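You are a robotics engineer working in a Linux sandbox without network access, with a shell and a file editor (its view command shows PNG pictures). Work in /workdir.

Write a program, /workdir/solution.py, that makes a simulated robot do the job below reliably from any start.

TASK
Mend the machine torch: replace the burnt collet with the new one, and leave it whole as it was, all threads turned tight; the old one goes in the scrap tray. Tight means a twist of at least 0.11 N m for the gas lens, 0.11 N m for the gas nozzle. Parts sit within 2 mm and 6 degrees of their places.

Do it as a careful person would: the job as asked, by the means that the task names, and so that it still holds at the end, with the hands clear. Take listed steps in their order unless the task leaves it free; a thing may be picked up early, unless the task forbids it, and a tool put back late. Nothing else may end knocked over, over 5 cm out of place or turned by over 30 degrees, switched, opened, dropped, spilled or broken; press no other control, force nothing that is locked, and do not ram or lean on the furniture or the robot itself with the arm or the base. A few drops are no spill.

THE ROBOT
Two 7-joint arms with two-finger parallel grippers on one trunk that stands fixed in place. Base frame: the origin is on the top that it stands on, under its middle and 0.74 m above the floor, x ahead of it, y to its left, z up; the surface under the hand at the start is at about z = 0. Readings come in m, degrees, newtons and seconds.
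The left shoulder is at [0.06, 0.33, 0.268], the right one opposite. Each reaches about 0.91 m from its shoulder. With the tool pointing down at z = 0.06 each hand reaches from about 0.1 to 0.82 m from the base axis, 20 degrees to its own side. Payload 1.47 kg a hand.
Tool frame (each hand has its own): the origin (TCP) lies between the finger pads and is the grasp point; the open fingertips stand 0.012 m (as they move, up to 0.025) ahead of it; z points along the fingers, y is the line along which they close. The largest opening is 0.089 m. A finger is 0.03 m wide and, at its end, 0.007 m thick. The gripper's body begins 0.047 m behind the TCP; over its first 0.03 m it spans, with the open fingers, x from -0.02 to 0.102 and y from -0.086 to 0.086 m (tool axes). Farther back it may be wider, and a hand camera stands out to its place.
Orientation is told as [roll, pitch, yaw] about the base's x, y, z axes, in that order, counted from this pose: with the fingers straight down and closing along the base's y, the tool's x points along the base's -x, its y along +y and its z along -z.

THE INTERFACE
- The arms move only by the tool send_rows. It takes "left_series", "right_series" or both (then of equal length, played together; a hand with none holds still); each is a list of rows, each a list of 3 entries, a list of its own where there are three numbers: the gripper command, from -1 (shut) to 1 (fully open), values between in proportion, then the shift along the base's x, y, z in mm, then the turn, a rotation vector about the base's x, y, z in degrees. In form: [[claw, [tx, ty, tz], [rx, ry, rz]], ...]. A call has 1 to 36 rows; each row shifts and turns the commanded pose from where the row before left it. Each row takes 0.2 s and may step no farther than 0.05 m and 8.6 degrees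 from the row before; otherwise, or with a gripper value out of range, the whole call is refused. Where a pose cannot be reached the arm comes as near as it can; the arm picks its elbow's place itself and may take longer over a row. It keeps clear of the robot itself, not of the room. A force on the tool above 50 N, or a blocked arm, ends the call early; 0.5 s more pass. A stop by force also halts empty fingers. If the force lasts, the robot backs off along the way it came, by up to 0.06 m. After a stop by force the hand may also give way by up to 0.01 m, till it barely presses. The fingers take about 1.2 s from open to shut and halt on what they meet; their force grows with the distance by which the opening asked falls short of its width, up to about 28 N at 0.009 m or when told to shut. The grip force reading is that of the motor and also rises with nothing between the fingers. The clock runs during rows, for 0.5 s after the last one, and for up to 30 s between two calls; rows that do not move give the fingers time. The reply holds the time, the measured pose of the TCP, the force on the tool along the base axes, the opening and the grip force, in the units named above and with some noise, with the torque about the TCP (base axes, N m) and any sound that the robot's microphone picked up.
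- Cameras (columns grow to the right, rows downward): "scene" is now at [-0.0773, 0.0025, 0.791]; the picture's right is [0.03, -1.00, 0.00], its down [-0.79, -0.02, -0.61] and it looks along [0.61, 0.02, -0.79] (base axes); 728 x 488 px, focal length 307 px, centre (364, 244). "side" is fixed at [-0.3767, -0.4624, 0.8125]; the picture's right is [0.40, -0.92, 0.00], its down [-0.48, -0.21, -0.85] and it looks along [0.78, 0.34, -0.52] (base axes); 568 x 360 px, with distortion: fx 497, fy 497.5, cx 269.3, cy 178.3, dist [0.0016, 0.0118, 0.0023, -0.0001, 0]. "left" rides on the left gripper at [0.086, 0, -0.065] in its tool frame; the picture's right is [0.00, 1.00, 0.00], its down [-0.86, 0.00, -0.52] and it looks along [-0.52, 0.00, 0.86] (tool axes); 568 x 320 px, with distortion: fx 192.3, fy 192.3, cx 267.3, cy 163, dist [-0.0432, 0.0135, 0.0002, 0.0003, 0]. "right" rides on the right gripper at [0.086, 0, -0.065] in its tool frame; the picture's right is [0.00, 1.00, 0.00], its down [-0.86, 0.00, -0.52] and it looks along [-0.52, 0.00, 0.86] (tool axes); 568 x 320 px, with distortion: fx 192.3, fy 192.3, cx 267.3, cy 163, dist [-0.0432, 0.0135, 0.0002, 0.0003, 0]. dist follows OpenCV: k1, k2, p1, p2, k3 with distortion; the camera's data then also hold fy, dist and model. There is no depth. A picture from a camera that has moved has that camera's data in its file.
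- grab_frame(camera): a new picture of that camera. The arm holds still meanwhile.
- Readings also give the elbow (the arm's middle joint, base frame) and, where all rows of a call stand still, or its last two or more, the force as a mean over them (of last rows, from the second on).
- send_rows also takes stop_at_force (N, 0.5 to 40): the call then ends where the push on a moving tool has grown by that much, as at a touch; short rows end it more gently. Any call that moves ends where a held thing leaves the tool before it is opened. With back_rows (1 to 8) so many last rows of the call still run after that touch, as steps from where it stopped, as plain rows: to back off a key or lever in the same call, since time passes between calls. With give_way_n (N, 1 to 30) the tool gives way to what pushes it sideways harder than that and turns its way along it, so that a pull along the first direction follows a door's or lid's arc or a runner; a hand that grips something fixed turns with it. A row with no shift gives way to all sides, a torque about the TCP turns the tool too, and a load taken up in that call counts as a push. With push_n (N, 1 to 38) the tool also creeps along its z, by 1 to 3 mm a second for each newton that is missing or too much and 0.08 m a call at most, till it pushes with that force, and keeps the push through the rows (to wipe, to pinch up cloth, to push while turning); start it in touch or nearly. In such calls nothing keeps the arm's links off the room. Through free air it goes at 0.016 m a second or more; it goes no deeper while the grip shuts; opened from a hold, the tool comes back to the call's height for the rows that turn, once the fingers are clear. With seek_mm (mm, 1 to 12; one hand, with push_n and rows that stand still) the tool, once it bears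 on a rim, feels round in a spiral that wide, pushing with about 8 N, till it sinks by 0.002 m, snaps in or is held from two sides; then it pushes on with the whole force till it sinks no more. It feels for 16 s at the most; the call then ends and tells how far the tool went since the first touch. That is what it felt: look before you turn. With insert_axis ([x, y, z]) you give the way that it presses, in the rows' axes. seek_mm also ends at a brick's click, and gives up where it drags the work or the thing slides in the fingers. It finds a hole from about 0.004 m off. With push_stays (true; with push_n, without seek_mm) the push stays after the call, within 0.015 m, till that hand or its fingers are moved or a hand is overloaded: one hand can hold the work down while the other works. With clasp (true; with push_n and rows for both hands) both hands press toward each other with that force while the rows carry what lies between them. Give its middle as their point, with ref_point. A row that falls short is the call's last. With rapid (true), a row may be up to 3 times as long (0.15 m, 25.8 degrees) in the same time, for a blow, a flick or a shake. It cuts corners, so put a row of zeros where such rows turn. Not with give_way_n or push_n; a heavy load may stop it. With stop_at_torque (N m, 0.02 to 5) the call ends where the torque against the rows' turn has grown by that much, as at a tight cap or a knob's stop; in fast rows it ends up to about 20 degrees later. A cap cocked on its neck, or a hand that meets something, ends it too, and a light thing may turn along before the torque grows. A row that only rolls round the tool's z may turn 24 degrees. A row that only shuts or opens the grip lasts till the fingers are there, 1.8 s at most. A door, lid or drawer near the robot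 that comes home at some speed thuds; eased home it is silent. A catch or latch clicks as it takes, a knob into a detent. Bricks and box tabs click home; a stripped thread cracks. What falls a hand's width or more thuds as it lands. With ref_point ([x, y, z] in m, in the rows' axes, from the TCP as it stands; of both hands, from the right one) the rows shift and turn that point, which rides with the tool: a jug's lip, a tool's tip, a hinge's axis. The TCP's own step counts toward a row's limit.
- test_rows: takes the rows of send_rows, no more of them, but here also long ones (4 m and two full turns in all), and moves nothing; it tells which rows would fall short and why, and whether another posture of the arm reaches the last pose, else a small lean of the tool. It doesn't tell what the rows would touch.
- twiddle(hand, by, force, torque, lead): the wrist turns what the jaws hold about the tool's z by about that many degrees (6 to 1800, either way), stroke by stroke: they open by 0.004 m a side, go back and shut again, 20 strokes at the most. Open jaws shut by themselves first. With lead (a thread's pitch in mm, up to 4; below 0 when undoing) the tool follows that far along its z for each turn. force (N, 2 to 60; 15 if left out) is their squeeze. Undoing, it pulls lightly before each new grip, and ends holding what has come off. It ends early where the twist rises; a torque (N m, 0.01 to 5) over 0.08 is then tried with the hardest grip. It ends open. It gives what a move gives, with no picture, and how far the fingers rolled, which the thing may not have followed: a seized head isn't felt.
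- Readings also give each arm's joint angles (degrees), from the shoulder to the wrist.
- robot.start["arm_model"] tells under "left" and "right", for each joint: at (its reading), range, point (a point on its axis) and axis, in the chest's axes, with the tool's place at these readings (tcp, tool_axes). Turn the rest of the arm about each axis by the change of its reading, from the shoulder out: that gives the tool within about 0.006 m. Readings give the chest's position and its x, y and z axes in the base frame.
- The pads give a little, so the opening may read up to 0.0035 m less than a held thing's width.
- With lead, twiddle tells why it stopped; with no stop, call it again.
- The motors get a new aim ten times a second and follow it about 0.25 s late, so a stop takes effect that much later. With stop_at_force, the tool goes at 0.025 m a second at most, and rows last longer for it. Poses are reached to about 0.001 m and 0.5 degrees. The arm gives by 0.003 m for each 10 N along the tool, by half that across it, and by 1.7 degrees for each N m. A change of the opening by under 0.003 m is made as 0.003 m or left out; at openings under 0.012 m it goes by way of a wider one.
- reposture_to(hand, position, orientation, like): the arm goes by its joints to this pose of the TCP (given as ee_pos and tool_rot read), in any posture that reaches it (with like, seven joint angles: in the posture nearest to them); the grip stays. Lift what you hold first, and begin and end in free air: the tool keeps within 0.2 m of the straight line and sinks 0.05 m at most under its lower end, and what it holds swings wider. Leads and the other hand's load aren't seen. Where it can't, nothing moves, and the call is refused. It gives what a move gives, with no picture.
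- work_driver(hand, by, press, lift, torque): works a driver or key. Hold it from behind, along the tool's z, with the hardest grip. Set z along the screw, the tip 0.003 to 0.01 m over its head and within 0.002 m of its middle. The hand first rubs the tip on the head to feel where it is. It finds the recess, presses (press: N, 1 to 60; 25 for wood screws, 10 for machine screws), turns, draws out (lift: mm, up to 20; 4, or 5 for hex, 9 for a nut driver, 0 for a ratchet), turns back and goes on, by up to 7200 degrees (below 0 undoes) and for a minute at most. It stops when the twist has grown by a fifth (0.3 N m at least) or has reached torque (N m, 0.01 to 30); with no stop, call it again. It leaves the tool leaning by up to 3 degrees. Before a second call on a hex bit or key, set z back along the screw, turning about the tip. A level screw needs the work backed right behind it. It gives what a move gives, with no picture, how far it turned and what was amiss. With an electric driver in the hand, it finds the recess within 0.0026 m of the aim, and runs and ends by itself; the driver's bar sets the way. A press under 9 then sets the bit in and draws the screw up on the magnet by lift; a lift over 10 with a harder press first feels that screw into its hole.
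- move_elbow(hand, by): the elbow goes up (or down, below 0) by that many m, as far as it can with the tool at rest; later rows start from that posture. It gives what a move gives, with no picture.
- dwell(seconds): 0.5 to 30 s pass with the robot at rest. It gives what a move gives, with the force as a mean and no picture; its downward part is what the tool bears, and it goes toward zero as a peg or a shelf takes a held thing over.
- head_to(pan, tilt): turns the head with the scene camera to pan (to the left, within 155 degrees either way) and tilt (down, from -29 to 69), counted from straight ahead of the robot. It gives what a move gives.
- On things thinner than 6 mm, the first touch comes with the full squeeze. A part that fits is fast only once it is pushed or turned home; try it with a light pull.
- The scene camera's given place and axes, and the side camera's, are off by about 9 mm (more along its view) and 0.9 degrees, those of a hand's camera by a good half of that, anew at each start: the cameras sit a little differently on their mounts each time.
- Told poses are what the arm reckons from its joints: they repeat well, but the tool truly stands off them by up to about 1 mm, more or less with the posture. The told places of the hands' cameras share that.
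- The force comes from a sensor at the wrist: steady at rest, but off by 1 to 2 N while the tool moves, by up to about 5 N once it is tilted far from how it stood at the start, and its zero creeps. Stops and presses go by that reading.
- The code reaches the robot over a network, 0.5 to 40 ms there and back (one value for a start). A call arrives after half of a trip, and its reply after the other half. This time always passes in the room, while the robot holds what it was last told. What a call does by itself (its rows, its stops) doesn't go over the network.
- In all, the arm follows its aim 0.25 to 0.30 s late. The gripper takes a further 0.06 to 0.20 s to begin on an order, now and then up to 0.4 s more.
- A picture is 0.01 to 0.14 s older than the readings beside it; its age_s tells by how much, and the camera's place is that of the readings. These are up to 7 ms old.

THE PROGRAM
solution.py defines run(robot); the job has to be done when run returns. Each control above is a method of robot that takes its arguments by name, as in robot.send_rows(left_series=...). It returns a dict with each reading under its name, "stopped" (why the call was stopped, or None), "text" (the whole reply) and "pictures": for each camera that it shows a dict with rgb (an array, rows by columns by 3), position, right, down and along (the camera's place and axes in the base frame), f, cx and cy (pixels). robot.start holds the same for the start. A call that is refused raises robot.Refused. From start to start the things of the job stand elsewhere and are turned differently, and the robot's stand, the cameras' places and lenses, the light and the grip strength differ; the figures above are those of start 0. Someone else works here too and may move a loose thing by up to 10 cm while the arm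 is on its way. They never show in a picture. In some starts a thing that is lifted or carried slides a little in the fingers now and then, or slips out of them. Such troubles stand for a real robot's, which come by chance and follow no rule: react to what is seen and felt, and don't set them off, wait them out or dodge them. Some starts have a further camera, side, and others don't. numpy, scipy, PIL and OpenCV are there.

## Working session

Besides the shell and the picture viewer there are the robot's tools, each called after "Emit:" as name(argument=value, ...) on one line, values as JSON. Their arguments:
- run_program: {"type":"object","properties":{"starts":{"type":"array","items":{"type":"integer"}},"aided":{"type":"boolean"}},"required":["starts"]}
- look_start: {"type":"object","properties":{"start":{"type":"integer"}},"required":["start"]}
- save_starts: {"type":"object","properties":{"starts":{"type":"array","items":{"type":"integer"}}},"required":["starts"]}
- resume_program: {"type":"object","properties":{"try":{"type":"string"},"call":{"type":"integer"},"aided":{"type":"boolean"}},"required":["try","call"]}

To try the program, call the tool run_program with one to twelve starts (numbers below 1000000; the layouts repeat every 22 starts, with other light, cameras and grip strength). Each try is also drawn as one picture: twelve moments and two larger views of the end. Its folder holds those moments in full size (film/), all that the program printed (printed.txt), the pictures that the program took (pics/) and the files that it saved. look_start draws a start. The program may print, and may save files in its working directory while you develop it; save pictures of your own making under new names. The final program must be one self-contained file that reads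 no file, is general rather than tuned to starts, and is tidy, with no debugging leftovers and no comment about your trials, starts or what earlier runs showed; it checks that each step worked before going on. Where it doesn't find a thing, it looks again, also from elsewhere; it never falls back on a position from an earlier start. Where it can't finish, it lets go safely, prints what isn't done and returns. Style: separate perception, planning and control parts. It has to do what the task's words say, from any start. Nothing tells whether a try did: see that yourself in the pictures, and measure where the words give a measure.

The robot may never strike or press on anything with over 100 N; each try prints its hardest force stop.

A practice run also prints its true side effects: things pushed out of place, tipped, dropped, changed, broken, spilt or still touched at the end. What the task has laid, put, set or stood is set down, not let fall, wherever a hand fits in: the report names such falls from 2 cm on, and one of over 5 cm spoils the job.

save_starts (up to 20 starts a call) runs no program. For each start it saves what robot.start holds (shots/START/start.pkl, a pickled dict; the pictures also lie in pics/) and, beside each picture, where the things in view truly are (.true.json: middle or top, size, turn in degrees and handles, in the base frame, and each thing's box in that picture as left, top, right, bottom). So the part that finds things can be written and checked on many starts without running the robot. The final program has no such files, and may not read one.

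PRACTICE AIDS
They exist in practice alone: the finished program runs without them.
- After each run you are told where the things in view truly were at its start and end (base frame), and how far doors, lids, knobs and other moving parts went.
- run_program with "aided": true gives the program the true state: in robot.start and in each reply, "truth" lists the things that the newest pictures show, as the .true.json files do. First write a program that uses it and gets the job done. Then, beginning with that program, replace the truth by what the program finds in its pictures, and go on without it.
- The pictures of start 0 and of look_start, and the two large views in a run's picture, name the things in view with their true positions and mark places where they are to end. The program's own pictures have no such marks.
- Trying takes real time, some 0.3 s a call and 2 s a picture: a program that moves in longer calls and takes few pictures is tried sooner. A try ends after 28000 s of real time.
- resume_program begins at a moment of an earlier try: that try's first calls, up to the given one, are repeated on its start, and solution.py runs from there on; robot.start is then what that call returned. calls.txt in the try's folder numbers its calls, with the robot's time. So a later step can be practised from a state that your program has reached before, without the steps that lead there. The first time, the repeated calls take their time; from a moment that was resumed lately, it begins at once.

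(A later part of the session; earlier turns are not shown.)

Emit:
run_program(starts=[1], aided=true)

```text
start 1: the program ran to its end; ended at 513 s after 291 calls; force stops 0; side effects: none; picture: runs/021_start1/film.png
truly, at the start (base frame, m): insulator ring middle [0.65, -0.075, 0.088], turned 0.0 degrees; new collet middle [0.554, 0.008, 0.016], turned -46.0 degrees; wire guide middle [0.684, -0.075, 0.12], turned 0.0 degrees; gas nozzle middle [0.65, -0.075, 0.118], turned 0.0 degrees; scrap top [0.44, 0.05, 0.004], turned 0.0 degrees; scrap tray middle [0.44, 0.05, 0.013], turned 0.0 degrees; spares holder middle [0.46, -0.07, 0.015], turned 0.0 degrees; slotted block middle [0.45, -0.225, 0.014], turned 9.0 degrees; leaflet middle [0.737, 0.205, 0.133], turned 6.0 degrees
truly, at the end (base frame, m): insulator ring middle [0.65, -0.075, 0.088], turned 0.0 degrees; new collet middle [0.65, -0.075, 0.102], turned -44.0 degrees; wire guide middle [0.684, -0.075, 0.12], turned 0.0 degrees; gas nozzle middle [0.65, -0.075, 0.118], turned -6.0 degrees; burnt collet middle [0.438, 0.049, 0.02], turned -14.0 degrees; scrap top [0.44, 0.05, 0.004], turned 0.0 degrees

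      r approach/move/follow 2 t 489.2 p [0.6508, -0.1942, 0.1027] e [-0.1 -0.2  0.4] r [0.0, 0.0, -163.6] F [0.5, -0.1, -0.2] Tz 0.0 w 0.0559 j [7, 33, 7, 91, -5, 55, 0] 
      r pick/feel/follow 15 t 492.7 p [0.6508, -0.1937, 0.0345] e [-0.1  0.3 -0. ] r [0.0, 0.0, -163.6] F [0.4, 0.3, 0.2] Tz 0.0 w 0.0559 j [7, 40, 6, 93, -6, 46, 0] 
      r transfer/pick/shut_on 1 t 494.1 p [0.6509, -0.1938, 0.0346] e [0.  0.2 0.1] r [0.1, 0.0, -163.6] F [0.6, 0.2, 0.5] Tz 0.0 w 0.036 j [7, 40, 6, 93, -6, 46, 0] 
      r pick/feel/follow 4 t 495.4 p [0.6506, -0.194, 0.0497] e [-0.3 -0.   0.2] r [0.0, 0.0, -163.6] F [0.6, 0.1, -0.8] Tz 0.0 w 0.036 j [7, 38, 6, 93, -5, 48, 0] 
      r carry/travel/follow 16 t 499.2 p [0.6972, -0.0734, 0.1478] e [ 0.1 -0.   0.3] r [-0.2, -0.1, -178.8] F [0.4, -0.1, -0.8] Tz 0.0 w 0.036 j [18, 50, 5, 54, -4, 74, 22] 
   v039 right carry
   * check_grip None wire guide at [ 0.6972 -0.0729  0.1133] yaw 1.2 lean 0.2 ERR [0.7 0.7 0.2] tyaw 1.0 ttilt 0 cpu 0.1
   * refine True torch at [ 0.6496 -0.0745  0.    ] yaw 0.5 lean 0.0 ERR [-0.4  0.5] cpu 0.1
      r insert/move/follow 2 t 500.4 p [0.6969, -0.0746, 0.1473] e [ 0.4 -0.2 -0.2] r [-0.2, -0.1, -179.3] F [0.8, -0.4, -1.0] Tz 0.0 w 0.036 j [18, 50, 5, 55, -4, 74, 23] 
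      r insert/move/follow 2 t 501.4 p [0.6964, -0.0742, 0.1414] e [-0.1  0.2 -0.1] r [-0.2, -0.1, -179.3] F [0.7, -0.2, -0.8] Tz 0.0 w 0.036 j [18, 50, 5, 56, -4, 73, 23] 
      r insert/feel/follow 8 t 503.4 p [0.6972, -0.0742, 0.1199] e [ 0.7  0.2 -0. ] r [-0.1, -0.1, -179.3] F [-0.2, -0.1, 0.6] Tz 0.0 w 0.036 j [18, 51, 5, 58, -4, 70, 23] stopped in row 8 (right hand): the force on the tool changed by as much as was asked; the commanded pose now lies on the row's line, as far along as the tool got
      r transfer/put/open 1 t 504.6 p [0.6972, -0.0742, 0.1198] e [ 0.7  0.2 -0.1] r [-0.2, -0.1, -179.3] F [0.3, 0.0, -0.1] Tz 0.0 w 0.0557 j [18, 51, 5, 58, -4, 70, 23] 
      r put/move/follow 4 t 505.9 p [0.6926, -0.0762, 0.1912] e [ 0.7  0.1 -0.1] r [-0.2, -0.1, -179.3] F [0.6, -0.2, 0.3] Tz 0.0 w 0.0557 j [19, 48, 5, 51, -4, 80, 22] 
   v040 right put
Done: fit the wire guide.
      r free_hand/move/follow 3 t 507.2 p [0.6786, -0.0812, 0.2416] e [0.6 0.7 0.3] r [-0.2, -0.1, -179.3] F [0.9, -0.5, 0.2] Tz 0.0 w 0.0557 j [19, 44, 5, 50, -3, 85, 22] 
      r rest/travel/follow 24 t 512.6 p [0.1998, -0.6285, 0.4176] e [ 0.3  0.4 -0.3] r [-0.2, 0.2, -154.8] F [0.5, 0.1, -0.2] Tz 0.0 w 0.0557 j [-7, -35, -35, 109, -20, 100, -67]
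```

```bash
cd /workdir && grep -v "^      [lr] " runs/021_start1/printed.txt | cut -c1-220; grep "tighten\|screw_on/roll" runs/021_start1/printed.txt | sed 's/.* \(t [0-9.]*\) .*\(F .*\) w .*j \(.*\)/\1 \2 \3/' | cut -c1-150
```

```text
   v001 scene find_torch
   v002 scene find_torch
   * find_loose True leaflet at [0.7423 0.2205 0.    ] yaw 6.2 lean 0.0 cpu 0.4
   * find_torch None torch at [ 0.6555 -0.0646  0.    ] yaw 0.0 lean 0.0 ERR [ 5.5 10.4] cpu 5.7
   v003 right use
   v004 right use
   v005 right use
   v006 right use
   v007 right use
   * calibrate True torch at [ 0.65   -0.0742  0.    ] yaw 0.7 lean 0.0 ERR [-0.   0.8] cpu 9.0
   * find_loose True leaflet at [ 0.7372  0.209  -0.    ] yaw 5.9 lean 0.0 ERR [ 0.2  4.  -0.5] tyaw 6.0 ttilt 0 cpu 0.4
   * find_loose True scrap tray at [ 0.4382  0.0488 -0.    ] yaw 0.2 lean 0.0 ERR [-1.8 -1.2 -0.5] tyaw 0.0 ttilt 0 cpu 0.8
   * find_loose True spares holder at [ 0.4601 -0.0711  0.    ] yaw 0.7 lean 0.0 ERR [ 0.1 -1.1  0. ] tyaw 0.0 ttilt 0 cpu 0.8
   * find_loose True slotted block at [ 0.4511 -0.2266 -0.    ] yaw 9.9 lean 0.0 ERR [ 1.1 -1.6 -0.5] tyaw 9.0 ttilt 0 cpu 0.5
   * find_loose True new collet at [0.5535 0.0077 0.    ] yaw 0.0 lean 0.0 ERR [-0.5 -0.3 -0.5] tyaw -46.0 ttilt 0 cpu 0.3
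   v008 right approach
   * refine True torch at [ 0.6499 -0.0744  0.    ] yaw 0.5 lean 0.0 ERR [-0.1  0.6] cpu 0.1
   v009 right carry
   * check_grip None wire guide at [ 0.6502 -0.1941  0.0817] yaw 15.4 lean 0.1 ERR [1.2 0.5 0.6] tyaw 15.0 ttilt 0 cpu 0.2
   v010 right put
Done: take the wire guide off.
   v011 right approach
   * refine True torch at [ 0.6499 -0.0738  0.    ] yaw 0.5 lean 0.0 ERR [-0.1  1.2] cpu 0.1
   v012 right carry
   * check_grip None gas nozzle at [ 0.5507 -0.1942  0.0823] yaw 0.6 lean 0.2 ERR [-0.2  0.9  0.3] tyaw 21.0 ttilt 0 cpu 0.1
   v013 right put
Done: unscrew the gas nozzle.
   v014 right approach
   * refine True torch at [ 0.65  -0.074  0.   ] yaw 0.5 lean 0.0 ERR [-0.  1.] cpu 0.1
   v015 right carry
   * check_grip None gas lens at [0.6094 0.0255 0.0826] yaw -29.7 lean 0.1 ERR [-0.6  1.5 -0.4] tyaw -25.0 ttilt 0 cpu 0.1
   v016 right put
Done: unscrew the gas lens.
   v017 right approach
   * refine True torch at [ 0.6501 -0.074   0.    ] yaw 0.4 lean 0.0 ERR [0.1 1. ] cpu 0.1
   v018 right carry
   * check_grip None electrode at [ 0.5098 -0.0704  0.0816] yaw 0.2 lean 0.2 ERR [-0.2  0.6  0.1] tyaw 0.0 ttilt 0 cpu 0.1
   * refine True spares holder at [ 0.4598 -0.0696  0.    ] yaw 0.5 lean 0.0 ERR [-0.2  0.4  0. ] tyaw 0.0 ttilt 0 cpu 0.1
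   v019 right insert
   * check_grip None electrode at [ 0.5099 -0.069   0.0422] yaw 0.2 lean 0.1 ERR [-0.1  0.9  0.7] tyaw 0.0 ttilt 0 cpu 0.1
   * refine True spares holder at [ 0.4598 -0.0698  0.    ] yaw 0.5 lean 0.0 ERR [-0.2  0.2  0. ] tyaw 0.0 ttilt 0 cpu 0.1
   v020 right put
Done: pull the electrode out.
   v021 right approach
   * refine True torch at [ 0.6501 -0.0741  0.    ] yaw 0.5 lean 0.0 ERR [0.1 0.9] cpu 0.1
   v022 right carry
   * check_grip None burnt collet at [0.4375 0.0494 0.0823] yaw -15.0 lean 0.8 ERR [-0.3  1.5 -0.2] tyaw -15.0 ttilt 0 cpu 0.1
   * refine True scrap tray at [ 0.4385  0.0507 -0.    ] yaw 0.4 lean 0.0 ERR [-1.5  0.7 -0.5] tyaw 0.0 ttilt 0 cpu 0.1
   v023 right put
Done: put the burnt collet in the scrap tray.
   v024 right approach
   * refine True new collet at [0.5542 0.0089 0.    ] yaw 0.0 lean 0.0 ERR [ 0.2  0.9 -0.5] tyaw -46.0 ttilt 0 cpu 0.0
   v025 right carry
   * check_grip None new collet at [ 0.6498 -0.0736  0.117 ] yaw 0.2 lean 0.1 ERR [-0.2  1.3  0.5] tyaw -45.0 ttilt 1 cpu 0.1
   * refine True torch at [ 0.6501 -0.0739  0.    ] yaw 0.6 lean 0.0 ERR [0.1 1.1] cpu 0.1
   v026 right put
Done: fit the new collet.
   v027 right approach
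   * refine True spares holder at [ 0.4593 -0.0695  0.    ] yaw 0.6 lean 0.0 ERR [-0.7  0.5  0. ] tyaw 0.0 ttilt 0 cpu 0.1
   v028 right side_views
   v029 right side_views
   * measure_lean True electrode at [ 0.5094 -0.0694  0.006 ] yaw 0.6 lean 0.8 ERR [ 0.3  1.1 -0.5] tyaw 0.0 ttilt 1 cpu 0.1
   v030 right carry
   * check_grip None electrode at [ 0.6496 -0.0745  0.1273] yaw 0.2 lean 0.1 ERR [-0.3  0.5 -0.2] tyaw 0.0 ttilt 1 cpu 0.1
   * refine True torch at [ 0.6498 -0.0738  0.    ] yaw 0.5 lean 0.0 ERR [-0.2  1.2] cpu 0.1
   v031 right put
Done: fit the electrode.
   v032 right approach
   * refine True gas lens at [0.6101 0.0255 0.    ] yaw -29.5 lean 0.0 ERR [ 0.1  0.5 -0. ] tyaw -25.0 ttilt 0 cpu 0.0
   v033 right carry
   * check_grip None gas lens at [ 0.6498 -0.0738  0.164 ] yaw -44.6 lean 0.2 ERR [-0.1  1.2  0. ] tyaw -40.0 ttilt 0 cpu 0.1
   * refine True torch at [ 0.6501 -0.0738  0.    ] yaw 0.4 lean 0.0 ERR [0.1 1.2] cpu 0.1
   v034 right put
Done: screw the gas lens on.
   v035 right approach
   * refine True gas nozzle at [ 0.5513 -0.1949  0.    ] yaw 0.5 lean 0.0 ERR [ 0.3  1.1 -0. ] tyaw 21.0 ttilt 0 cpu 0.0
   v036 right carry
   * check_grip None gas nozzle at [ 0.6508 -0.0746  0.1644] yaw 0.6 lean 0.1 ERR [-0.3  1.4 -0.6] tyaw 20.0 ttilt 0 cpu 0.1
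   * refine True torch at [ 0.6502 -0.0739  0.    ] yaw 0.6 lean 0.0 ERR [0.2 1.1] cpu 0.1
   v037 right put
Done: screw the gas nozzle on.
   v038 right approach
   * refine True wire guide at [ 0.6509 -0.194   0.    ] yaw 16.0 lean 0.0 ERR [ 0.9  0.5 -0.1] tyaw 15.0 ttilt 0 cpu 0.1
   v039 right carry
   * check_grip None wire guide at [ 0.6972 -0.0729  0.1133] yaw 1.2 lean 0.2 ERR [0.7 0.7 0.2] tyaw 1.0 ttilt 0 cpu 0.1
   * refine True torch at [ 0.6496 -0.0745  0.    ] yaw 0.5 lean 0.0 ERR [-0.4  0.5] cpu 0.1
   v040 right put
Done: fit the wire guide.
t 347.4 F [-1.5, -2.7, 0.0] Tz 0.02 [22, 39, 1, 77, -1, 63, 111] 
t 358.1 F [-1.7, -2.2, -0.1] Tz 0.01 [23, 38, 0, 77, 0, 63, 110] 
t 369.6 F [-1.8, -2.3, 0.5] Tz 0.01 [22, 39, 1, 77, 0, 63, 110] 
t 380.1 F [-1.5, -2.2, 0.2] Tz 0.01 [22, 39, 1, 77, -1, 63, 111] 
t 390.2 F [-1.9, 0.4, 0.0] Tz -0.14 [18, 39, 7, 77, -5, 63, 75] stopped in row 18 (right hand): the torque grew by the amount asked; the commanded pos
t 391.1 F [-2.2, 0.4, 0.3] Tz 0.17 [18, 39, 7, 77, -5, 63, 76] 
t 392.1 F [-2.2, 0.2, 0.3] Tz 0.18 [18, 39, 7, 77, -4, 63, 78] 
t 393.0 F [-2.4, 0.8, 0.0] Tz 0.19 [18, 39, 6, 77, -4, 63, 80] 
t 393.9 F [-2.6, 1.2, 0.1] Tz 0.18 [19, 39, 6, 77, -4, 63, 81] 
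t 394.9 F [-2.8, 1.4, 0.4] Tz 0.19 [19, 39, 5, 77, -3, 63, 83] 
t 395.8 F [-2.4, 1.3, 0.0] Tz 0.35 [19, 39, 5, 77, -3, 63, 85] 
t 396.7 F [1.8, 2.5, -0.1] Tz 0.33 [19, 39, 5, 77, -3, 63, 87] 
t 432.4 F [-1.5, 2.6, -0.2] Tz 0.01 [28, 39, -6, 77, 5, 63, 107] 
t 443.1 F [-1.8, 1.7, 0.2] Tz -0.01 [27, 39, -5, 77, 4, 63, 107] 
t 454.1 F [-1.8, 2.0, -0.2] Tz 0.02 [27, 39, -6, 77, 4, 63, 107] 
t 464.8 F [-2.7, 0.7, 0.0] Tz 0.02 [28, 39, -6, 77, 5, 63, 107] 
t 475.6 F [-2.0, 0.1, 1.1] Tz -0.14 [27, 39, -5, 77, 4, 63, 105] stopped in row 20 (right hand): the torque grew by the amount asked; the commanded po
t 476.5 F [-0.5, 0.1, 1.0] Tz 0.2 [27, 39, -5, 77, 4, 63, 107] 
t 477.4 F [1.3, 0.7, 0.6] Tz 0.23 [27, 39, -6, 77, 4, 63, 109] 
t 478.4 F [1.0, 0.7, 0.4] Tz 0.24 [27, 39, -6, 77, 4, 63, 110] 
t 479.3 F [-0.7, -0.3, 1.1] Tz 0.37 [28, 39, -6, 77, 5, 63, 112] 
t 480.3 F [1.5, 0.1, -0.2] Tz 0.3 [28, 39, -7, 77, 5, 63, 114] 
```

View /workdir/runs/021_start1/film.png

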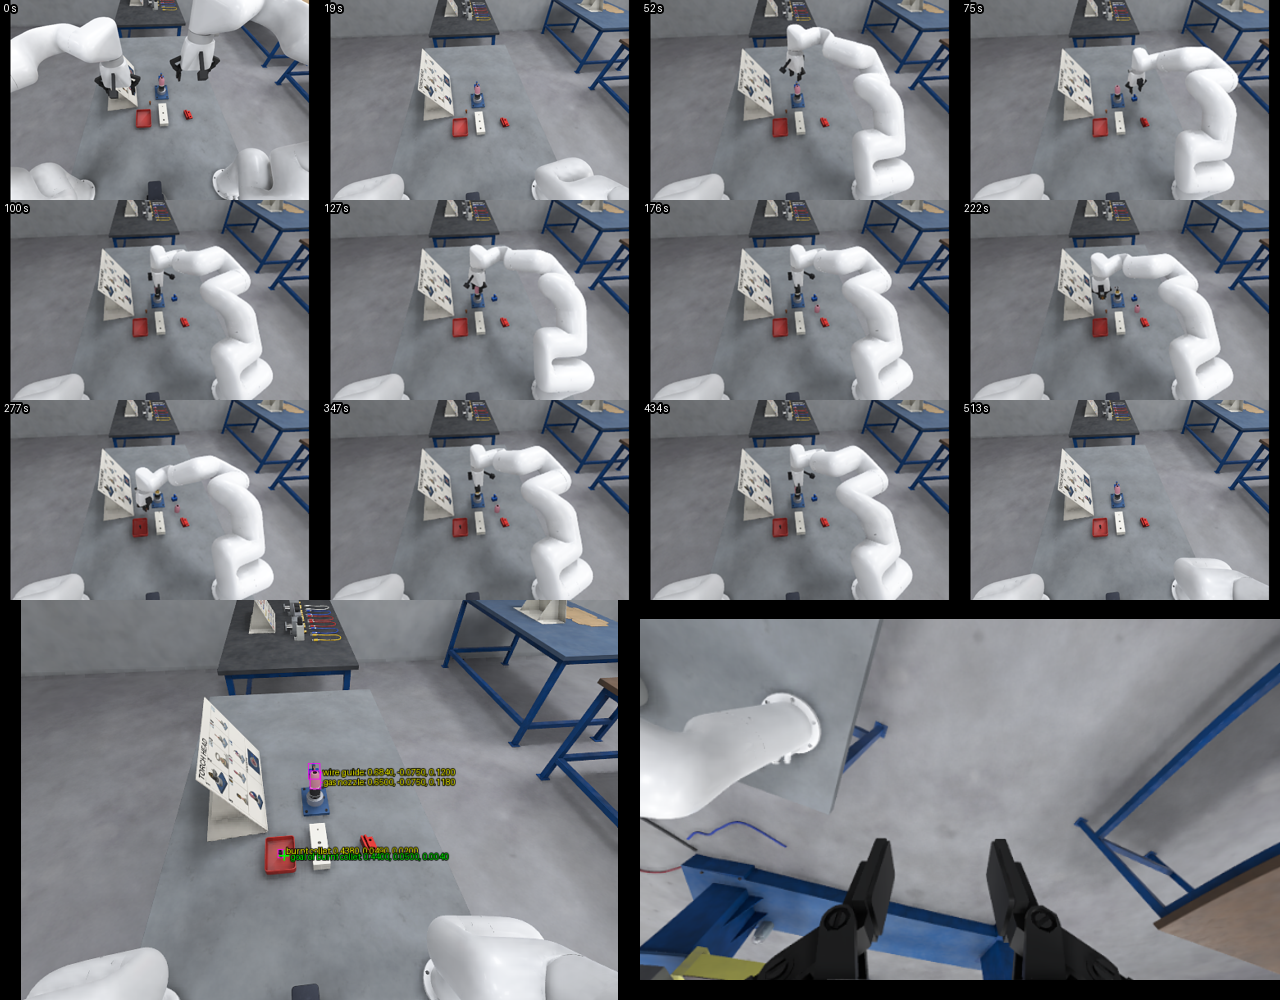

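Emit:
run_program(starts=[398,401,405,410,411,412,413,415,396,399,400,402], aided=true)

```text
start 398: the program ran to its end; ended at 534 s after 293 calls; force stops 0; side effects: none; picture: runs/022_start398/film.png
truly, at the start (base frame, m): insulator ring middle [0.225, -0.1, 0.088], turned -90.0 degrees; new collet middle [0.165, 0.004, 0.016], turned -131.0 degrees; pointed tungsten electrode middle [0.225, -0.1, 0.118], turned -90.0 degrees; wire guide middle [0.225, -0.134, 0.12], turned -90.0 degrees; gas nozzle middle [0.225, -0.1, 0.118], turned -90.0 degrees; scrap top [0.35, 0.11, 0.004], turned -90.0 degrees; leaflet middle [0.542, -0.099, 0.133], turned -84.0 degrees; scrap tray middle [0.35, 0.11, 0.013], turned -90.0 degrees; spares holder middle [0.23, 0.09, 0.015], turned -90.0 degrees
truly, at the end (base frame, m): insulator ring middle [0.225, -0.1, 0.088], turned -90.0 degrees; new collet middle [0.225, -0.1, 0.102], turned -159.0 degrees; wire guide middle [0.225, -0.134, 0.12], turned -89.0 degrees; gas nozzle middle [0.225, -0.1, 0.118], turned -83.0 degrees; burnt collet middle [0.35, 0.11, 0.02], turned -93.0 degrees; scrap top [0.35, 0.11, 0.004], turned -90.0 degrees
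0.8  0.2 -0.4] r [-0.1, -0.2, -133.8] F [-0.1, 0.0, 0.0] Tz 0.02 w 0.056 j [15, -7, 24, 147, 5, 39, -11] 
      r pick/feel/follow 15 t 515.6 p [0.3455, -0.0999, 0.034] e [-0.2 -0.5 -0.5] r [-0.1, -0.2, -133.8] F [-0.1, -0.1, -0.1] Tz 0.02 w 0.056 j [14, 4, 23, 150, -4, 25, -4] 
      r transfer/pick/shut_on 1 t 517.0 p [0.3456, -0.0996, 0.0341] e [-0.1 -0.2 -0.4] r [-0.1, -0.2, -133.8] F [-0.2, 0.2, -0.3] Tz 0.02 w 0.036 j [14, 4, 23, 150, -4, 25, -4] 
      r pick/feel/follow 4 t 518.3 p [0.3456, -0.0994, 0.0497] e [-0.1 -0.   0.2] r [-0.1, -0.2, -133.8] F [-0.3, -0.1, -1.0] Tz 0.01 w 0.036 j [14, 1, 24, 149, -1, 28, -6] 
      r carry/travel/follow 17 t 522.3 p [0.2262, -0.1471, 0.1467] e [ 0.  -0.  -0.3] r [-0.2, -0.1, -89.3] F [-0.1, -0.1, -0.9] Tz 0.01 w 0.036 j [32, -42, 15, 165, 12, 57, -53] 
   v039 right carry
   * check_grip None wire guide at [ 0.2265 -0.1467  0.1127] yaw -89.3 lean 0.2 ERR [ 1.5 -1.1  0.6] tyaw -89.0 ttilt 0 cpu 0.1
   * refine True torch at [ 0.226  -0.1001  0.    ] yaw -89.8 lean 0.0 ERR [ 1.  -0.1] cpu 0.1
      r insert/move/follow 2 t 523.5 p [0.2258, -0.1481, 0.1467] e [ 0.  -0.5 -0.3] r [-0.2, -0.1, -89.4] F [-0.2, 0.0, -0.9] Tz 0.02 w 0.036 j [32, -43, 15, 165, 12, 57, -53] 
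      r insert/move/follow 2 t 524.5 p [0.2259, -0.1473, 0.1406] e [ 0.1  0.3 -0.4] r [-0.3, -0.1, -89.4] F [-0.2, 0.0, -0.8] Tz 0.01 w 0.036 j [32, -42, 16, 166, 13, 55, -53] 
      r insert/feel/follow 9 t 526.6 p [0.2261, -0.1474, 0.1193] e [ 0.3  0.2 -0. ] r [-0.2, -0.1, -89.4] F [-0.5, 0.0, 0.1] Tz 0.02 w 0.036 j [32, -39, 16, 168, 13, 50, -53] stopped in row 8 (right hand): the force on the tool changed by as much as was asked; the commanded pose now lies on the row's line, as far along as the tool got
      r transfer/put/open 1 t 527.7 p [0.2261, -0.1475, 0.1193] e [ 0.3  0.1 -0. ] r [-0.2, -0.1, -89.4] F [-0.4, -0.1, -0.2] Tz 0.02 w 0.0555 j [32, -39, 16, 168, 13, 50, -53] 
      r put/move/follow 4 t 529.1 p [0.226, -0.1486, 0.1916] e [ 0.2 -1.   0.3] r [0.0, 0.0, -89.3] F [-0.2, 0.0, -0.1] Tz 0.01 w 0.0555 j [32, -47, 13, 160, 11, 66, -53] 
   v040 right put
Done: fit the wire guide.
      r free_hand/move/follow 3 t 530.3 p [0.2259, -0.1479, 0.2415] e [ 0.1 -0.3  0.2] r [0.0, 0.0, -89.3] F [-0.3, -0.1, -0.3] Tz 0.01 w 0.0555 j [31, -48, 12, 152, 9, 75, -53] 
      r rest/travel/follow 18 t 534.5 p [0.1995, -0.6293, 0.4184] e [ 0.2 -0.1  0.4] r [0.1, 0.0, -154.5] F [-0.1, -0.1, -0.2] Tz 0.01 w 0.0555 j [4, -41, -40, 108, -26, 104, -60]

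start 401: the program ran to its end; ended at 549 s after 305 calls; force stops 0; side effects: none; picture: runs/022_start401/film.png
truly, at the start (base frame, m): insulator ring middle [0.225, -0.1, 0.088], turned -90.0 degrees; new collet middle [0.104, -0.02, 0.016], turned -130.0 degrees; pointed tungsten electrode middle [0.225, -0.1, 0.118], turned -90.0 degrees; wire guide middle [0.225, -0.134, 0.12], turned -90.0 degrees; gas nozzle middle [0.225, -0.1, 0.118], turned -90.0 degrees; scrap top [0.35, 0.11, 0.004], turned -90.0 degrees; scrap tray middle [0.35, 0.11, 0.013], turned -90.0 degrees; spares holder middle [0.23, 0.09, 0.015], turned -90.0 degrees; leaflet middle [0.538, -0.236, 0.133], turned -93.0 degrees; slotted block middle [0.075, 0.1, 0.014], turned -81.0 degrees
truly, at the end (base frame, m): insulator ring middle [0.225, -0.1, 0.088], turned -90.0 degrees; new collet middle [0.225, -0.1, 0.102], turned -72.0 degrees; wire guide middle [0.225, -0.133, 0.12], turned -90.0 degrees; gas nozzle middle [0.225, -0.1, 0.118], turned -87.0 degrees; burnt collet middle [0.351, 0.11, 0.02], turned -92.0 degrees; scrap top [0.35, 0.11, 0.004], turned -90.0 degrees
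-0.6  0.4 -0.1] r [-0.2, 0.1, -133.8] F [-0.4, -0.2, 0.3] Tz -0.01 w 0.0562 j [22, -7, 16, 148, 3, 39, -10] 
      r pick/feel/follow 15 t 530.0 p [0.3446, -0.1001, 0.0346] e [-0.6  0.3  0.1] r [-0.2, 0.1, -133.8] F [-0.4, -0.1, 0.2] Tz -0.01 w 0.0562 j [22, 4, 16, 150, -2, 25, -5] 
      r transfer/pick/shut_on 1 t 532.0 p [0.3446, -0.1002, 0.0346] e [-0.6  0.2  0.1] r [-0.2, 0.1, -133.8] F [-0.3, -0.2, 0.5] Tz -0.01 w 0.0359 j [22, 3, 16, 150, -2, 25, -5] 
      r pick/feel/follow 4 t 533.3 p [0.3446, -0.1001, 0.0499] e [-0.6  0.3  0.4] r [-0.2, 0.1, -133.7] F [-0.8, 0.2, -0.7] Tz -0.02 w 0.0359 j [22, 1, 16, 150, 0, 28, -7] 
      r carry/travel/follow 16 t 537.1 p [0.2246, -0.1473, 0.1477] e [-0.9  0.6  0.1] r [-0.1, 0.1, -89.2] F [-0.6, -0.1, -0.7] Tz -0.02 w 0.0359 j [38, -42, 9, 165, 8, 56, -49] 
   v039 right carry
   * check_grip None wire guide at [ 0.2243 -0.1471  0.1131] yaw -89.2 lean 0.1 ERR [ 0.2 -1.6  0. ] tyaw -90.0 ttilt 0 cpu 0.1
   * refine True torch at [ 0.2253 -0.1007  0.    ] yaw -89.9 lean 0.0 ERR [ 0.3 -0.7] cpu 0.1
      r insert/move/follow 2 t 538.5 p [0.2248, -0.1473, 0.1478] e [-0.7  0.5  0.2] r [-0.1, 0.1, -89.3] F [-0.4, -0.1, -0.8] Tz -0.02 w 0.0359 j [38, -42, 9, 165, 8, 56, -49] 
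      r insert/move/follow 2 t 539.4 p [0.2246, -0.1478, 0.1413] e [-0.9  0.  -0.3] r [-0.1, 0.0, -89.3] F [-0.9, -0.3, -0.3] Tz -0.01 w 0.0359 j [38, -41, 9, 166, 8, 55, -49] 
      r insert/feel/follow 8 t 541.5 p [0.2252, -0.1476, 0.1195] e [-0.3  0.2 -0. ] r [-0.1, 0.1, -89.2] F [-0.5, -0.5, 1.1] Tz -0.01 w 0.0359 j [38, -38, 10, 168, 8, 49, -49] stopped in row 7 (right hand): the force on the tool changed by as much as was asked; the commanded pose now lies on the row's line, as far along as the tool got
      r transfer/put/open 1 t 542.6 p [0.2252, -0.1476, 0.1195] e [-0.3  0.2 -0. ] r [-0.1, 0.1, -89.2] F [-0.5, -0.1, 0.6] Tz -0.02 w 0.0555 j [38, -38, 10, 168, 8, 49, -49] 
      r put/move/follow 4 t 544.0 p [0.2247, -0.1477, 0.1917] e [-0.8  0.1  0.4] r [0.0, 0.1, -89.2] F [-0.5, -0.2, 0.5] Tz -0.01 w 0.0555 j [38, -46, 8, 160, 6, 66, -49] 
   v040 right put
Done: fit the wire guide.
      r free_hand/move/follow 3 t 545.3 p [0.2247, -0.1475, 0.241] e [-0.8  0.3 -0.3] r [-0.1, 0.1, -89.3] F [-0.7, -0.2, 0.2] Tz -0.02 w 0.0555 j [38, -48, 7, 153, 6, 74, -49] 
      r rest/travel/follow 18 t 549.5 p [0.1982, -0.6286, 0.418] e [-1.3  0.4  0.1] r [0.1, 0.0, -154.5] F [-0.8, 0.1, 0.3] Tz -0.02 w 0.0555 j [12, -46, -42, 107, -30, 107, -55]

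start 405: the program ran to its end; ended at 571 s after 300 calls; force stops 0; side effects: none; picture: runs/022_start405/film.png
truly, at the start (base frame, m): insulator ring middle [0.407, -0.371, 0.088], turned -45.0 degrees; new collet middle [0.396, -0.262, 0.016], turned 32.0 degrees; wire guide middle [0.43, -0.395, 0.12], turned -45.0 degrees; gas lens middle [0.407, -0.371, 0.112], turned -45.0 degrees; gas nozzle middle [0.407, -0.371, 0.118], turned -45.0 degrees; scrap top [0.346, -0.134, 0.004], turned -45.0 degrees; leaflet middle [0.684, -0.272, 0.133], turned -53.0 degrees; spares holder middle [0.276, -0.233, 0.015], turned -45.0 degrees; scrap tray middle [0.346, -0.134, 0.013], turned -45.0 degrees; slotted block middle [0.159, -0.336, 0.014], turned -36.0 degrees
truly, at the end (base frame, m): insulator ring middle [0.407, -0.371, 0.088], turned -45.0 degrees; new collet middle [0.407, -0.371, 0.102], turned 25.0 degrees; wire guide middle [0.431, -0.395, 0.12], turned -45.0 degrees; gas nozzle middle [0.407, -0.371, 0.118], turned -43.0 degrees; burnt collet middle [0.347, -0.134, 0.02], turned -18.0 degrees; scrap top [0.346, -0.134, 0.004], turned -45.0 degrees
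, -0.4571, 0.1019] e [-0.2 -0.7 -0.4] r [-0.2, 0.2, 150.5] F [0.0, 0.2, -0.3] Tz 0.0 w 0.0561 j [-6, -24, -21, 162, -13, 41, 13] 
      r pick/feel/follow 15 t 553.4 p [0.3216, -0.4573, 0.0344] e [ 0.  -0.9 -0.1] r [-0.1, 0.2, 150.5] F [0.2, 0.3, -0.4] Tz 0.01 w 0.0561 j [-4, -9, -24, 165, -9, 23, 9] 
      r transfer/pick/shut_on 1 t 554.7 p [0.3216, -0.4573, 0.0345] e [ 0.  -0.9  0. ] r [-0.2, 0.2, 150.5] F [0.2, 0.3, -0.2] Tz 0.0 w 0.036 j [-4, -9, -24, 165, -9, 23, 9] 
      r pick/feel/follow 4 t 556.1 p [0.3219, -0.4572, 0.0495] e [ 0.3 -0.8  0. ] r [-0.1, 0.2, 150.5] F [0.0, 0.1, -1.2] Tz -0.02 w 0.036 j [-5, -13, -23, 164, -11, 27, 11] 
      r carry/travel/follow 15 t 559.7 p [0.4397, -0.4049, 0.1471] e [ 0.3  0.  -0.3] r [-0.1, -0.1, 135.3] F [0.2, 0.3, -1.1] Tz 0.0 w 0.036 j [0, -9, -10, 141, -2, 48, 35] 
   v039 right carry
   * check_grip None wire guide at [ 0.4393 -0.4046  0.1127] yaw -44.7 lean 0.1 ERR [-0.7 -0.8 -0.4] tyaw -45.0 ttilt 0 cpu 0.1
   * refine True torch at [ 0.4055 -0.3708  0.    ] yaw -45.0 lean 0.0 ERR [-1.5  0.2] cpu 0.1
      r insert/move/follow 2 t 561.0 p [0.4397, -0.4049, 0.1473] e [ 0.5 -0.6 -0.1] r [-0.1, -0.1, 135.3] F [0.1, 0.3, -1.0] Tz 0.0 w 0.036 j [0, -9, -10, 141, -2, 48, 35] 
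      r insert/move/follow 2 t 561.9 p [0.4394, -0.4051, 0.1414] e [ 0.2 -0.8  0. ] r [-0.1, -0.1, 135.3] F [0.0, 0.2, -1.2] Tz 0.01 w 0.036 j [0, -8, -10, 141, -2, 47, 35] 
      r insert/feel/follow 9 t 564.1 p [0.4398, -0.4049, 0.1195] e [ 0.6 -0.6 -0. ] r [-0.1, -0.1, 135.2] F [-0.4, 0.4, 0.3] Tz 0.0 w 0.036 j [0, -6, -10, 143, -1, 42, 34] stopped in row 9 (right hand): the force on the tool changed by as much as was asked; the commanded pose now lies on the row's line, as far along as the tool got
      r transfer/put/open 1 t 565.3 p [0.4398, -0.4049, 0.1194] e [ 0.6 -0.6 -0.1] r [-0.1, -0.1, 135.2] F [0.0, 0.3, -0.3] Tz 0.0 w 0.0554 j [0, -6, -10, 143, -1, 42, 34] 
      r put/move/follow 4 t 566.7 p [0.4398, -0.4047, 0.1919] e [ 0.6 -0.4  0.6] r [-0.2, -0.1, 135.2] F [0.3, 0.2, -0.4] Tz 0.0 w 0.0554 j [-1, -13, -9, 137, -2, 56, 35] 
   v040 right put
Done: fit the wire guide.
      r free_hand/move/follow 3 t 567.9 p [0.4399, -0.4045, 0.2415] e [ 0.7 -0.2  0.2] r [-0.1, -0.1, 135.2] F [0.1, 0.2, -0.7] Tz -0.01 w 0.0554 j [-1, -16, -9, 131, -2, 64, 36] 
      r rest/travel/follow 15 t 571.5 p [0.1995, -0.6295, 0.4176] e [-0.1 -0.6 -0.2] r [0.0, -0.1, -154.6] F [0.2, 0.3, -0.5] Tz 0.0 w 0.0554 j [2, -40, -39, 108, -25, 103, -61]

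start 410: the program ran to its end; ended at 559 s after 300 calls; force stops 0; side effects: none; picture: runs/022_start410/film.png
truly, at the start (base frame, m): insulator ring middle [0.225, -0.1, 0.088], turned -90.0 degrees; new collet middle [0.327, -0.181, 0.016], turned 80.0 degrees; wire guide middle [0.225, -0.134, 0.12], turned -90.0 degrees; gas lens middle [0.225, -0.1, 0.112], turned -90.0 degrees; gas nozzle middle [0.225, -0.1, 0.118], turned -90.0 degrees; scrap top [0.35, 0.11, 0.004], turned -90.0 degrees; leaflet middle [0.553, -0.033, 0.133], turned -81.0 degrees; scrap tray middle [0.35, 0.11, 0.013], turned -90.0 degrees; spares holder middle [0.23, 0.09, 0.015], turned -90.0 degrees
truly, at the end (base frame, m): insulator ring middle [0.225, -0.1, 0.088], turned -90.0 degrees; new collet middle [0.225, -0.1, 0.102], turned 93.0 degrees; wire guide middle [0.225, -0.134, 0.12], turned -90.0 degrees; gas lens middle [0.225, -0.1, 0.112], turned -115.0 degrees; gas nozzle middle [0.225, -0.1, 0.118], turned -146.0 degrees; burnt collet middle [0.35, 0.11, 0.02], turned -92.0 degrees; scrap top [0.35, 0.11, 0.004], turned -90.0 degrees
.1] Tz 0.0 w 0.0559 j [-17, 6, 54, 150, -11, 26, 2] 
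      r transfer/pick/shut_on 1 t 523.3 p [0.3443, -0.1017, 0.0347] e [-0.7  0.   0.2] r [-0.3, -0.1, -134.8] F [-0.1, -0.7, 0.7] Tz 0.0 w 0.0359 j [-17, 6, 54, 150, -11, 26, 1] 
      r pick/feel/follow 4 t 524.7 p [0.345, -0.1011, 0.0495] e [-0.   0.6  0. ] r [-0.3, -0.1, -134.8] F [0.3, -0.5, -0.8] Tz -0.01 w 0.0359 j [-19, 2, 57, 150, -2, 28, -4] 
      r carry/travel/follow 16 t 528.5 p [0.224, -0.1475, 0.1479] e [-0.5  0.1  0.3] r [-0.2, 0.0, -89.6] F [0.2, -0.1, -0.7] Tz -0.01 w 0.0359 j [14, -49, 33, 164, 28, 62, -65] 
   v040 right carry
   * check_grip None wire guide at [ 0.2236 -0.1471  0.1133] yaw -89.6 lean 0.2 ERR [-0.4 -0.6  0.2] tyaw -90.0 ttilt 0 cpu 0.1
   * refine True torch at [ 0.2253 -0.1004  0.    ] yaw -90.4 lean 0.0 ERR [ 0.3 -0.4] cpu 0.1
      r insert/move/follow 2 t 529.7 p [0.225, -0.1476, 0.148] e [-0.3  0.2  0.4] r [-0.2, 0.0, -89.7] F [0.2, -0.4, -0.5] Tz -0.01 w 0.0359 j [14, -49, 33, 164, 28, 62, -66] 
      r insert/move/follow 2 t 530.7 p [0.2253, -0.1474, 0.1415] e [-0.   0.4 -0.1] r [-0.2, 0.0, -89.7] F [0.2, -0.5, -0.5] Tz -0.01 w 0.0359 j [14, -48, 34, 165, 28, 61, -66] 
      r insert/feel/follow 8 t 532.1 p [0.2253, -0.1475, 0.1333] e [-0.   0.3 -0. ] r [-0.2, 0.0, -89.7] F [0.2, -0.4, -0.6] Tz -0.01 w 0.0359 j [15, -46, 35, 165, 29, 59, -66] stopped in row 4 (right hand): the force on the tool changed by as much as was asked; the commanded pose now lies on the row's line, as far along as the tool got
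      r put/insert/seek 2 t 550.5 p [0.2251, -0.1478, 0.1195] e [0. 0. 0.] r [-0.4, 0.1, -90.4] F [-2.4, -0.4, 9.0] Tz -0.02 w 0.0359 j [16, -44, 34, 167, 29, 55, -64] the right tool went since the first touch: [-0.0003, -0.0002, 0.0]
      r transfer/put/open 1 t 552.5 p [0.2251, -0.1479, 0.1195] e [ 0.  -0.1  0. ] r [-0.4, 0.0, -90.4] F [0.2, -0.3, 0.3] Tz -0.01 w 0.0556 j [16, -44, 34, 167, 29, 55, -64] 
      r put/move/follow 4 t 553.8 p [0.2242, -0.1495, 0.1866] e [0. 0. 0.] r [-0.8, 0.2, -90.4] F [-0.1, -0.2, 0.0] Tz -0.01 w 0.0556 j [16, -51, 27, 159, 23, 70, -63] 
   v041 right put
Done: fit the wire guide.
      r free_hand/move/follow 3 t 555.1 p [0.2248, -0.1491, 0.2369] e [0.6 0.4 0.3] r [-0.9, 0.2, -90.4] F [0.2, -0.5, 0.1] Tz -0.01 w 0.0556 j [14, -52, 24, 152, 20, 78, -63] 
      r rest/travel/follow 18 t 559.3 p [0.1996, -0.6287, 0.4185] e [0.1 0.4 0.7] r [0.1, -0.3, -154.9] F [0.2, -0.2, 0.0] Tz 0.0 w 0.0556 j [-13, -33, -32, 109, -17, 99, -69]

start 411: the program ran to its end; ended at 569 s after 307 calls; force stops 0; side effects: none; picture: runs/022_start411/film.png
truly, at the start (base frame, m): insulator ring middle [0.6, 0.075, 0.088], turned 180.0 degrees; new collet middle [0.678, -0.006, 0.016], turned 92.0 degrees; wire guide middle [0.566, 0.075, 0.12], turned 180.0 degrees; gas nozzle middle [0.6, 0.075, 0.118], turned 180.0 degrees; scrap top [0.788, -0.028, 0.004], turned -170.0 degrees; leaflet middle [0.678, -0.243, 0.133], turned -174.0 degrees
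truly, at the end (base frame, m): insulator ring middle [0.6, 0.075, 0.088], turned 180.0 degrees; new collet middle [0.6, 0.075, 0.102], turned 129.0 degrees; pointed tungsten electrode middle [0.6, 0.075, 0.118], turned -160.0 degrees; wire guide middle [0.567, 0.075, 0.12], turned -180.0 degrees; gas lens middle [0.6, 0.075, 0.112], turned 179.0 degrees; gas nozzle middle [0.6, 0.075, 0.118], turned -172.0 degrees; burnt collet middle [0.789, -0.028, 0.02], turned 178.0 degrees; scrap top [0.788, -0.028, 0.004], turned -170.0 degrees
939, 0.1022] e [ 0.3  0.1 -0.1] r [0.0, -0.1, 165.2] F [-0.1, -0.1, 0.4] Tz 0.0 w 0.0563 j [52, 32, -44, 104, 27, 54, -18] 
      l pick/feel/follow 15 t 548.7 p [0.5997, 0.1938, 0.0342] e [-0.2  0.  -0.3] r [0.0, -0.1, 165.2] F [-0.4, -0.2, 0.1] Tz -0.02 w 0.0563 j [48, 39, -38, 106, 32, 46, -21] 
      l transfer/pick/shut_on 1 t 550.5 p [0.5995, 0.1941, 0.0344] e [-0.4  0.3 -0.1] r [0.0, -0.1, 165.2] F [-0.8, 0.0, 0.2] Tz -0.01 w 0.0361 j [49, 39, -39, 105, 33, 47, -22] 
      l pick/feel/follow 4 t 551.9 p [0.5998, 0.1937, 0.0493] e [-0.1 -0.1 -0.2] r [0.0, -0.1, 165.2] F [-0.6, -0.2, -0.8] Tz -0.02 w 0.0361 j [50, 37, -40, 105, 32, 48, -21] 
      l carry/travel/follow 16 t 555.6 p [0.5521, 0.0744, 0.147] e [-0.3 -0.1 -0.2] r [-0.1, 0.1, -179.8] F [-0.1, -0.3, -0.7] Tz -0.01 w 0.0361 j [68, 28, -48, 103, 24, 59, 11] 
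   v044 left carry
   * check_grip None wire guide at [0.5523 0.0739 0.1128] yaw -179.8 lean 0.1 ERR [-1.2 -0.1 -0.3] tyaw -180.0 ttilt 0 cpu 0.1
   * refine True torch at [0.5994 0.0743 0.    ] yaw -179.9 lean 0.0 ERR [-0.6 -0.7] cpu 0.1
      l insert/move/follow 2 t 556.8 p [0.5521, 0.0746, 0.1472] e [-0.1 -0.2  0. ] r [-0.1, 0.1, -179.8] F [0.0, -0.1, -0.6] Tz -0.01 w 0.0361 j [68, 28, -48, 103, 24, 59, 11] 
      l insert/move/follow 2 t 557.8 p [0.5518, 0.0749, 0.1408] e [-0.4  0.1 -0.4] r [-0.1, 0.1, -179.8] F [-0.4, 0.0, -0.6] Tz -0.01 w 0.0361 j [68, 29, -47, 103, 24, 58, 11] 
      l insert/feel/follow 9 t 560.0 p [0.5522, 0.0745, 0.1191] e [-0.  -0.3 -0. ] r [0.0, 0.1, -179.8] F [-0.3, 0.0, 0.6] Tz 0.0 w 0.0361 j [67, 30, -45, 104, 26, 55, 10] stopped in row 8 (left hand): the force on the tool changed by as much as was asked; the commanded pose now lies on the row's line, as far along as the tool got
      l transfer/put/open 1 t 561.1 p [0.5522, 0.0745, 0.119] e [-0.  -0.3 -0.1] r [0.0, 0.1, -179.8] F [-0.2, -0.2, 0.4] Tz 0.0 w 0.0557 j [67, 30, -45, 104, 26, 55, 10] 
      l put/move/follow 4 t 562.4 p [0.552, 0.0748, 0.1917] e [-0.2  0.   0.4] r [0.0, 0.1, -179.9] F [-0.3, 0.0, -0.1] Tz -0.01 w 0.0557 j [68, 24, -48, 99, 20, 64, 14] 
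   v045 left put
Done: fit the wire guide.
      l free_hand/move/follow 3 t 563.6 p [0.5525, 0.0748, 0.2419] e [0.3 0.  0.6] r [0.0, 0.1, -179.8] F [-0.8, -0.2, 0.3] Tz 0.0 w 0.0557 j [68, 22, -49, 94, 17, 71, 15] 
      l rest/travel/follow 23 t 568.8 p [0.1991, 0.6288, 0.4179] e [-0.3 -0.3 -0.1] r [-0.1, -0.1, 155.3] F [-0.6, 0.2, 0.4] Tz -0.02 w 0.0557 j [44, -69, -38, 103, -48, 129, -31]

start 412: the program ran to its end; ended at 592 s after 318 calls; force stops 0; side effects: none; picture: runs/022_start412/film.png
truly, at the start (base frame, m): insulator ring middle [0.65, -0.025, 0.088], turned 0.0 degrees; new collet middle [0.78, 0.123, 0.016], turned 26.0 degrees; wire guide middle [0.684, -0.025, 0.12], turned 0.0 degrees; gas nozzle middle [0.65, -0.025, 0.118], turned 0.0 degrees; scrap top [0.459, 0.073, 0.004], turned 171.0 degrees; scrap tray middle [0.459, 0.073, 0.013], turned 171.0 degrees; leaflet middle [0.693, 0.283, 0.133], turned 9.0 degrees; spares holder middle [0.46, -0.02, 0.015], turned 0.0 degrees; slotted block middle [0.45, -0.175, 0.014], turned 9.0 degrees
truly, at the end (base frame, m): insulator ring middle [0.65, -0.025, 0.088], turned 0.0 degrees; new collet middle [0.65, -0.025, 0.102], turned 6.0 degrees; wire guide middle [0.684, -0.025, 0.12], turned 1.0 degrees; gas lens middle [0.65, -0.025, 0.112], turned -1.0 degrees; gas nozzle middle [0.65, -0.025, 0.118], turned 9.0 degrees; burnt collet middle [0.459, 0.072, 0.02], turned 23.0 degrees; scrap top [0.459, 0.073, 0.004], turned 171.0 degrees
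[0.6474, -0.1461, 0.1019] e [ 0.1 -0.2  0. ] r [0.1, 9.7, -166.2] F [-0.1, 0.6, 0.0] Tz -0.01 w 0.056 j [7, 29, 11, 101, -9, 39, 10] 
      r pick/feel/follow 15 t 570.9 p [0.6473, -0.1455, 0.0353] e [-0.   0.4  0.3] r [0.1, 9.7, -166.2] F [0.0, 0.1, 0.3] Tz 0.0 w 0.056 j [9, 36, 9, 102, -11, 32, 11] 
      r transfer/pick/shut_on 1 t 572.7 p [0.6475, -0.1455, 0.0354] e [0.2 0.4 0.4] r [0.1, 9.8, -166.2] F [-0.2, 0.1, 3.0] Tz -0.01 w 0.0361 j [9, 36, 9, 102, -11, 31, 11] 
      r pick/feel/follow 4 t 574.1 p [0.6471, -0.1464, 0.0496] e [-0.2 -0.5 -0.4] r [0.1, 9.8, -166.2] F [-0.1, 0.1, -0.9] Tz -0.02 w 0.0361 j [8, 35, 9, 102, -11, 33, 11] 
      r carry/travel/follow 15 t 577.7 p [0.6942, -0.0244, 0.1486] e [0.2 0.2 0.3] r [-0.2, 10.0, -179.9] F [-0.1, 0.3, -0.2] Tz -0.02 w 0.0361 j [21, 45, 8, 67, -12, 59, 32] 
   v044 right carry
   * check_grip None wire guide at [ 0.6984 -0.0244  0.1133] yaw 0.1 lean 0.2 ERR [1.8 0.5 0.2] tyaw 1.0 ttilt 0 cpu 0.1
   * refine True torch at [ 0.6507 -0.0248  0.    ] yaw -0.1 lean 0.0 ERR [0.7 0.2] cpu 0.1
      r insert/move/follow 2 t 578.9 p [0.6941, -0.0244, 0.1483] e [0.6 0.3 0. ] r [-0.2, 10.0, -179.9] F [-0.2, 0.4, -0.2] Tz -0.02 w 0.0361 j [21, 45, 8, 67, -12, 59, 32] 
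      r insert/move/follow 2 t 579.9 p [0.6935, -0.0246, 0.1428] e [-0.   0.1  0.5] r [-0.2, 10.0, -179.9] F [-0.4, 0.2, -0.5] Tz -0.01 w 0.0361 j [21, 45, 8, 68, -12, 58, 32] 
      r insert/feel/follow 9 t 582.1 p [0.6937, -0.0249, 0.1208] e [ 0.2 -0.2 -0. ] r [-0.1, 10.0, -179.9] F [0.0, 0.1, 1.1] Tz -0.03 w 0.0361 j [20, 46, 10, 69, -14, 56, 33] stopped in row 9 (right hand): the force on the tool changed by as much as was asked; the commanded pose now lies on the row's line, as far along as the tool got
      r transfer/put/open 1 t 583.3 p [0.6937, -0.0249, 0.1207] e [ 0.2 -0.2 -0.1] r [-0.1, 10.0, -179.9] F [-0.2, 0.2, 0.1] Tz -0.03 w 0.0557 j [20, 46, 10, 69, -14, 56, 33] 
      r put/move/follow 4 t 584.6 p [0.6934, -0.0245, 0.1908] e [-0.1  0.2 -0.1] r [-0.1, 10.0, -179.9] F [-0.2, 0.1, 0.0] Tz -0.01 w 0.0557 j [20, 43, 10, 63, -13, 65, 32] 
   v045 right put
Done: fit the wire guide.
      r free_hand/move/follow 3 t 585.8 p [0.694, -0.025, 0.2407] e [ 0.5 -0.3 -0.2] r [-0.1, 10.0, -179.9] F [-0.2, 0.0, 0.4] Tz 0.0 w 0.0557 j [21, 43, 10, 54, -12, 73, 31] 
      r rest/travel/follow 26 t 591.6 p [0.1991, -0.6293, 0.4182] e [-0.4 -0.1  0.2] r [-0.3, 0.0, -154.9] F [-0.2, -0.1, 0.1] Tz -0.03 w 0.0557 j [-9, -34, -35, 108, -19, 100, -67]

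start 413: the program ran to its end; ended at 553 s after 314 calls; force stops 0; side effects: none; picture: runs/022_start413/film.png
truly, at the start (base frame, m): insulator ring middle [0.513, 0.265, 0.088], turned 45.0 degrees; new collet middle [0.441, 0.057, 0.016], turned 124.0 degrees; wire guide middle [0.537, 0.289, 0.12], turned 45.0 degrees; gas nozzle middle [0.513, 0.265, 0.118], turned 45.0 degrees; scrap top [0.298, 0.193, 0.004], turned 33.0 degrees; leaflet middle [0.463, 0.548, 0.133], turned 35.0 degrees; spares holder middle [0.375, 0.134, 0.015], turned 45.0 degrees; scrap tray middle [0.298, 0.193, 0.013], turned 33.0 degrees; slotted block middle [0.477, 0.017, 0.014], turned 54.0 degrees
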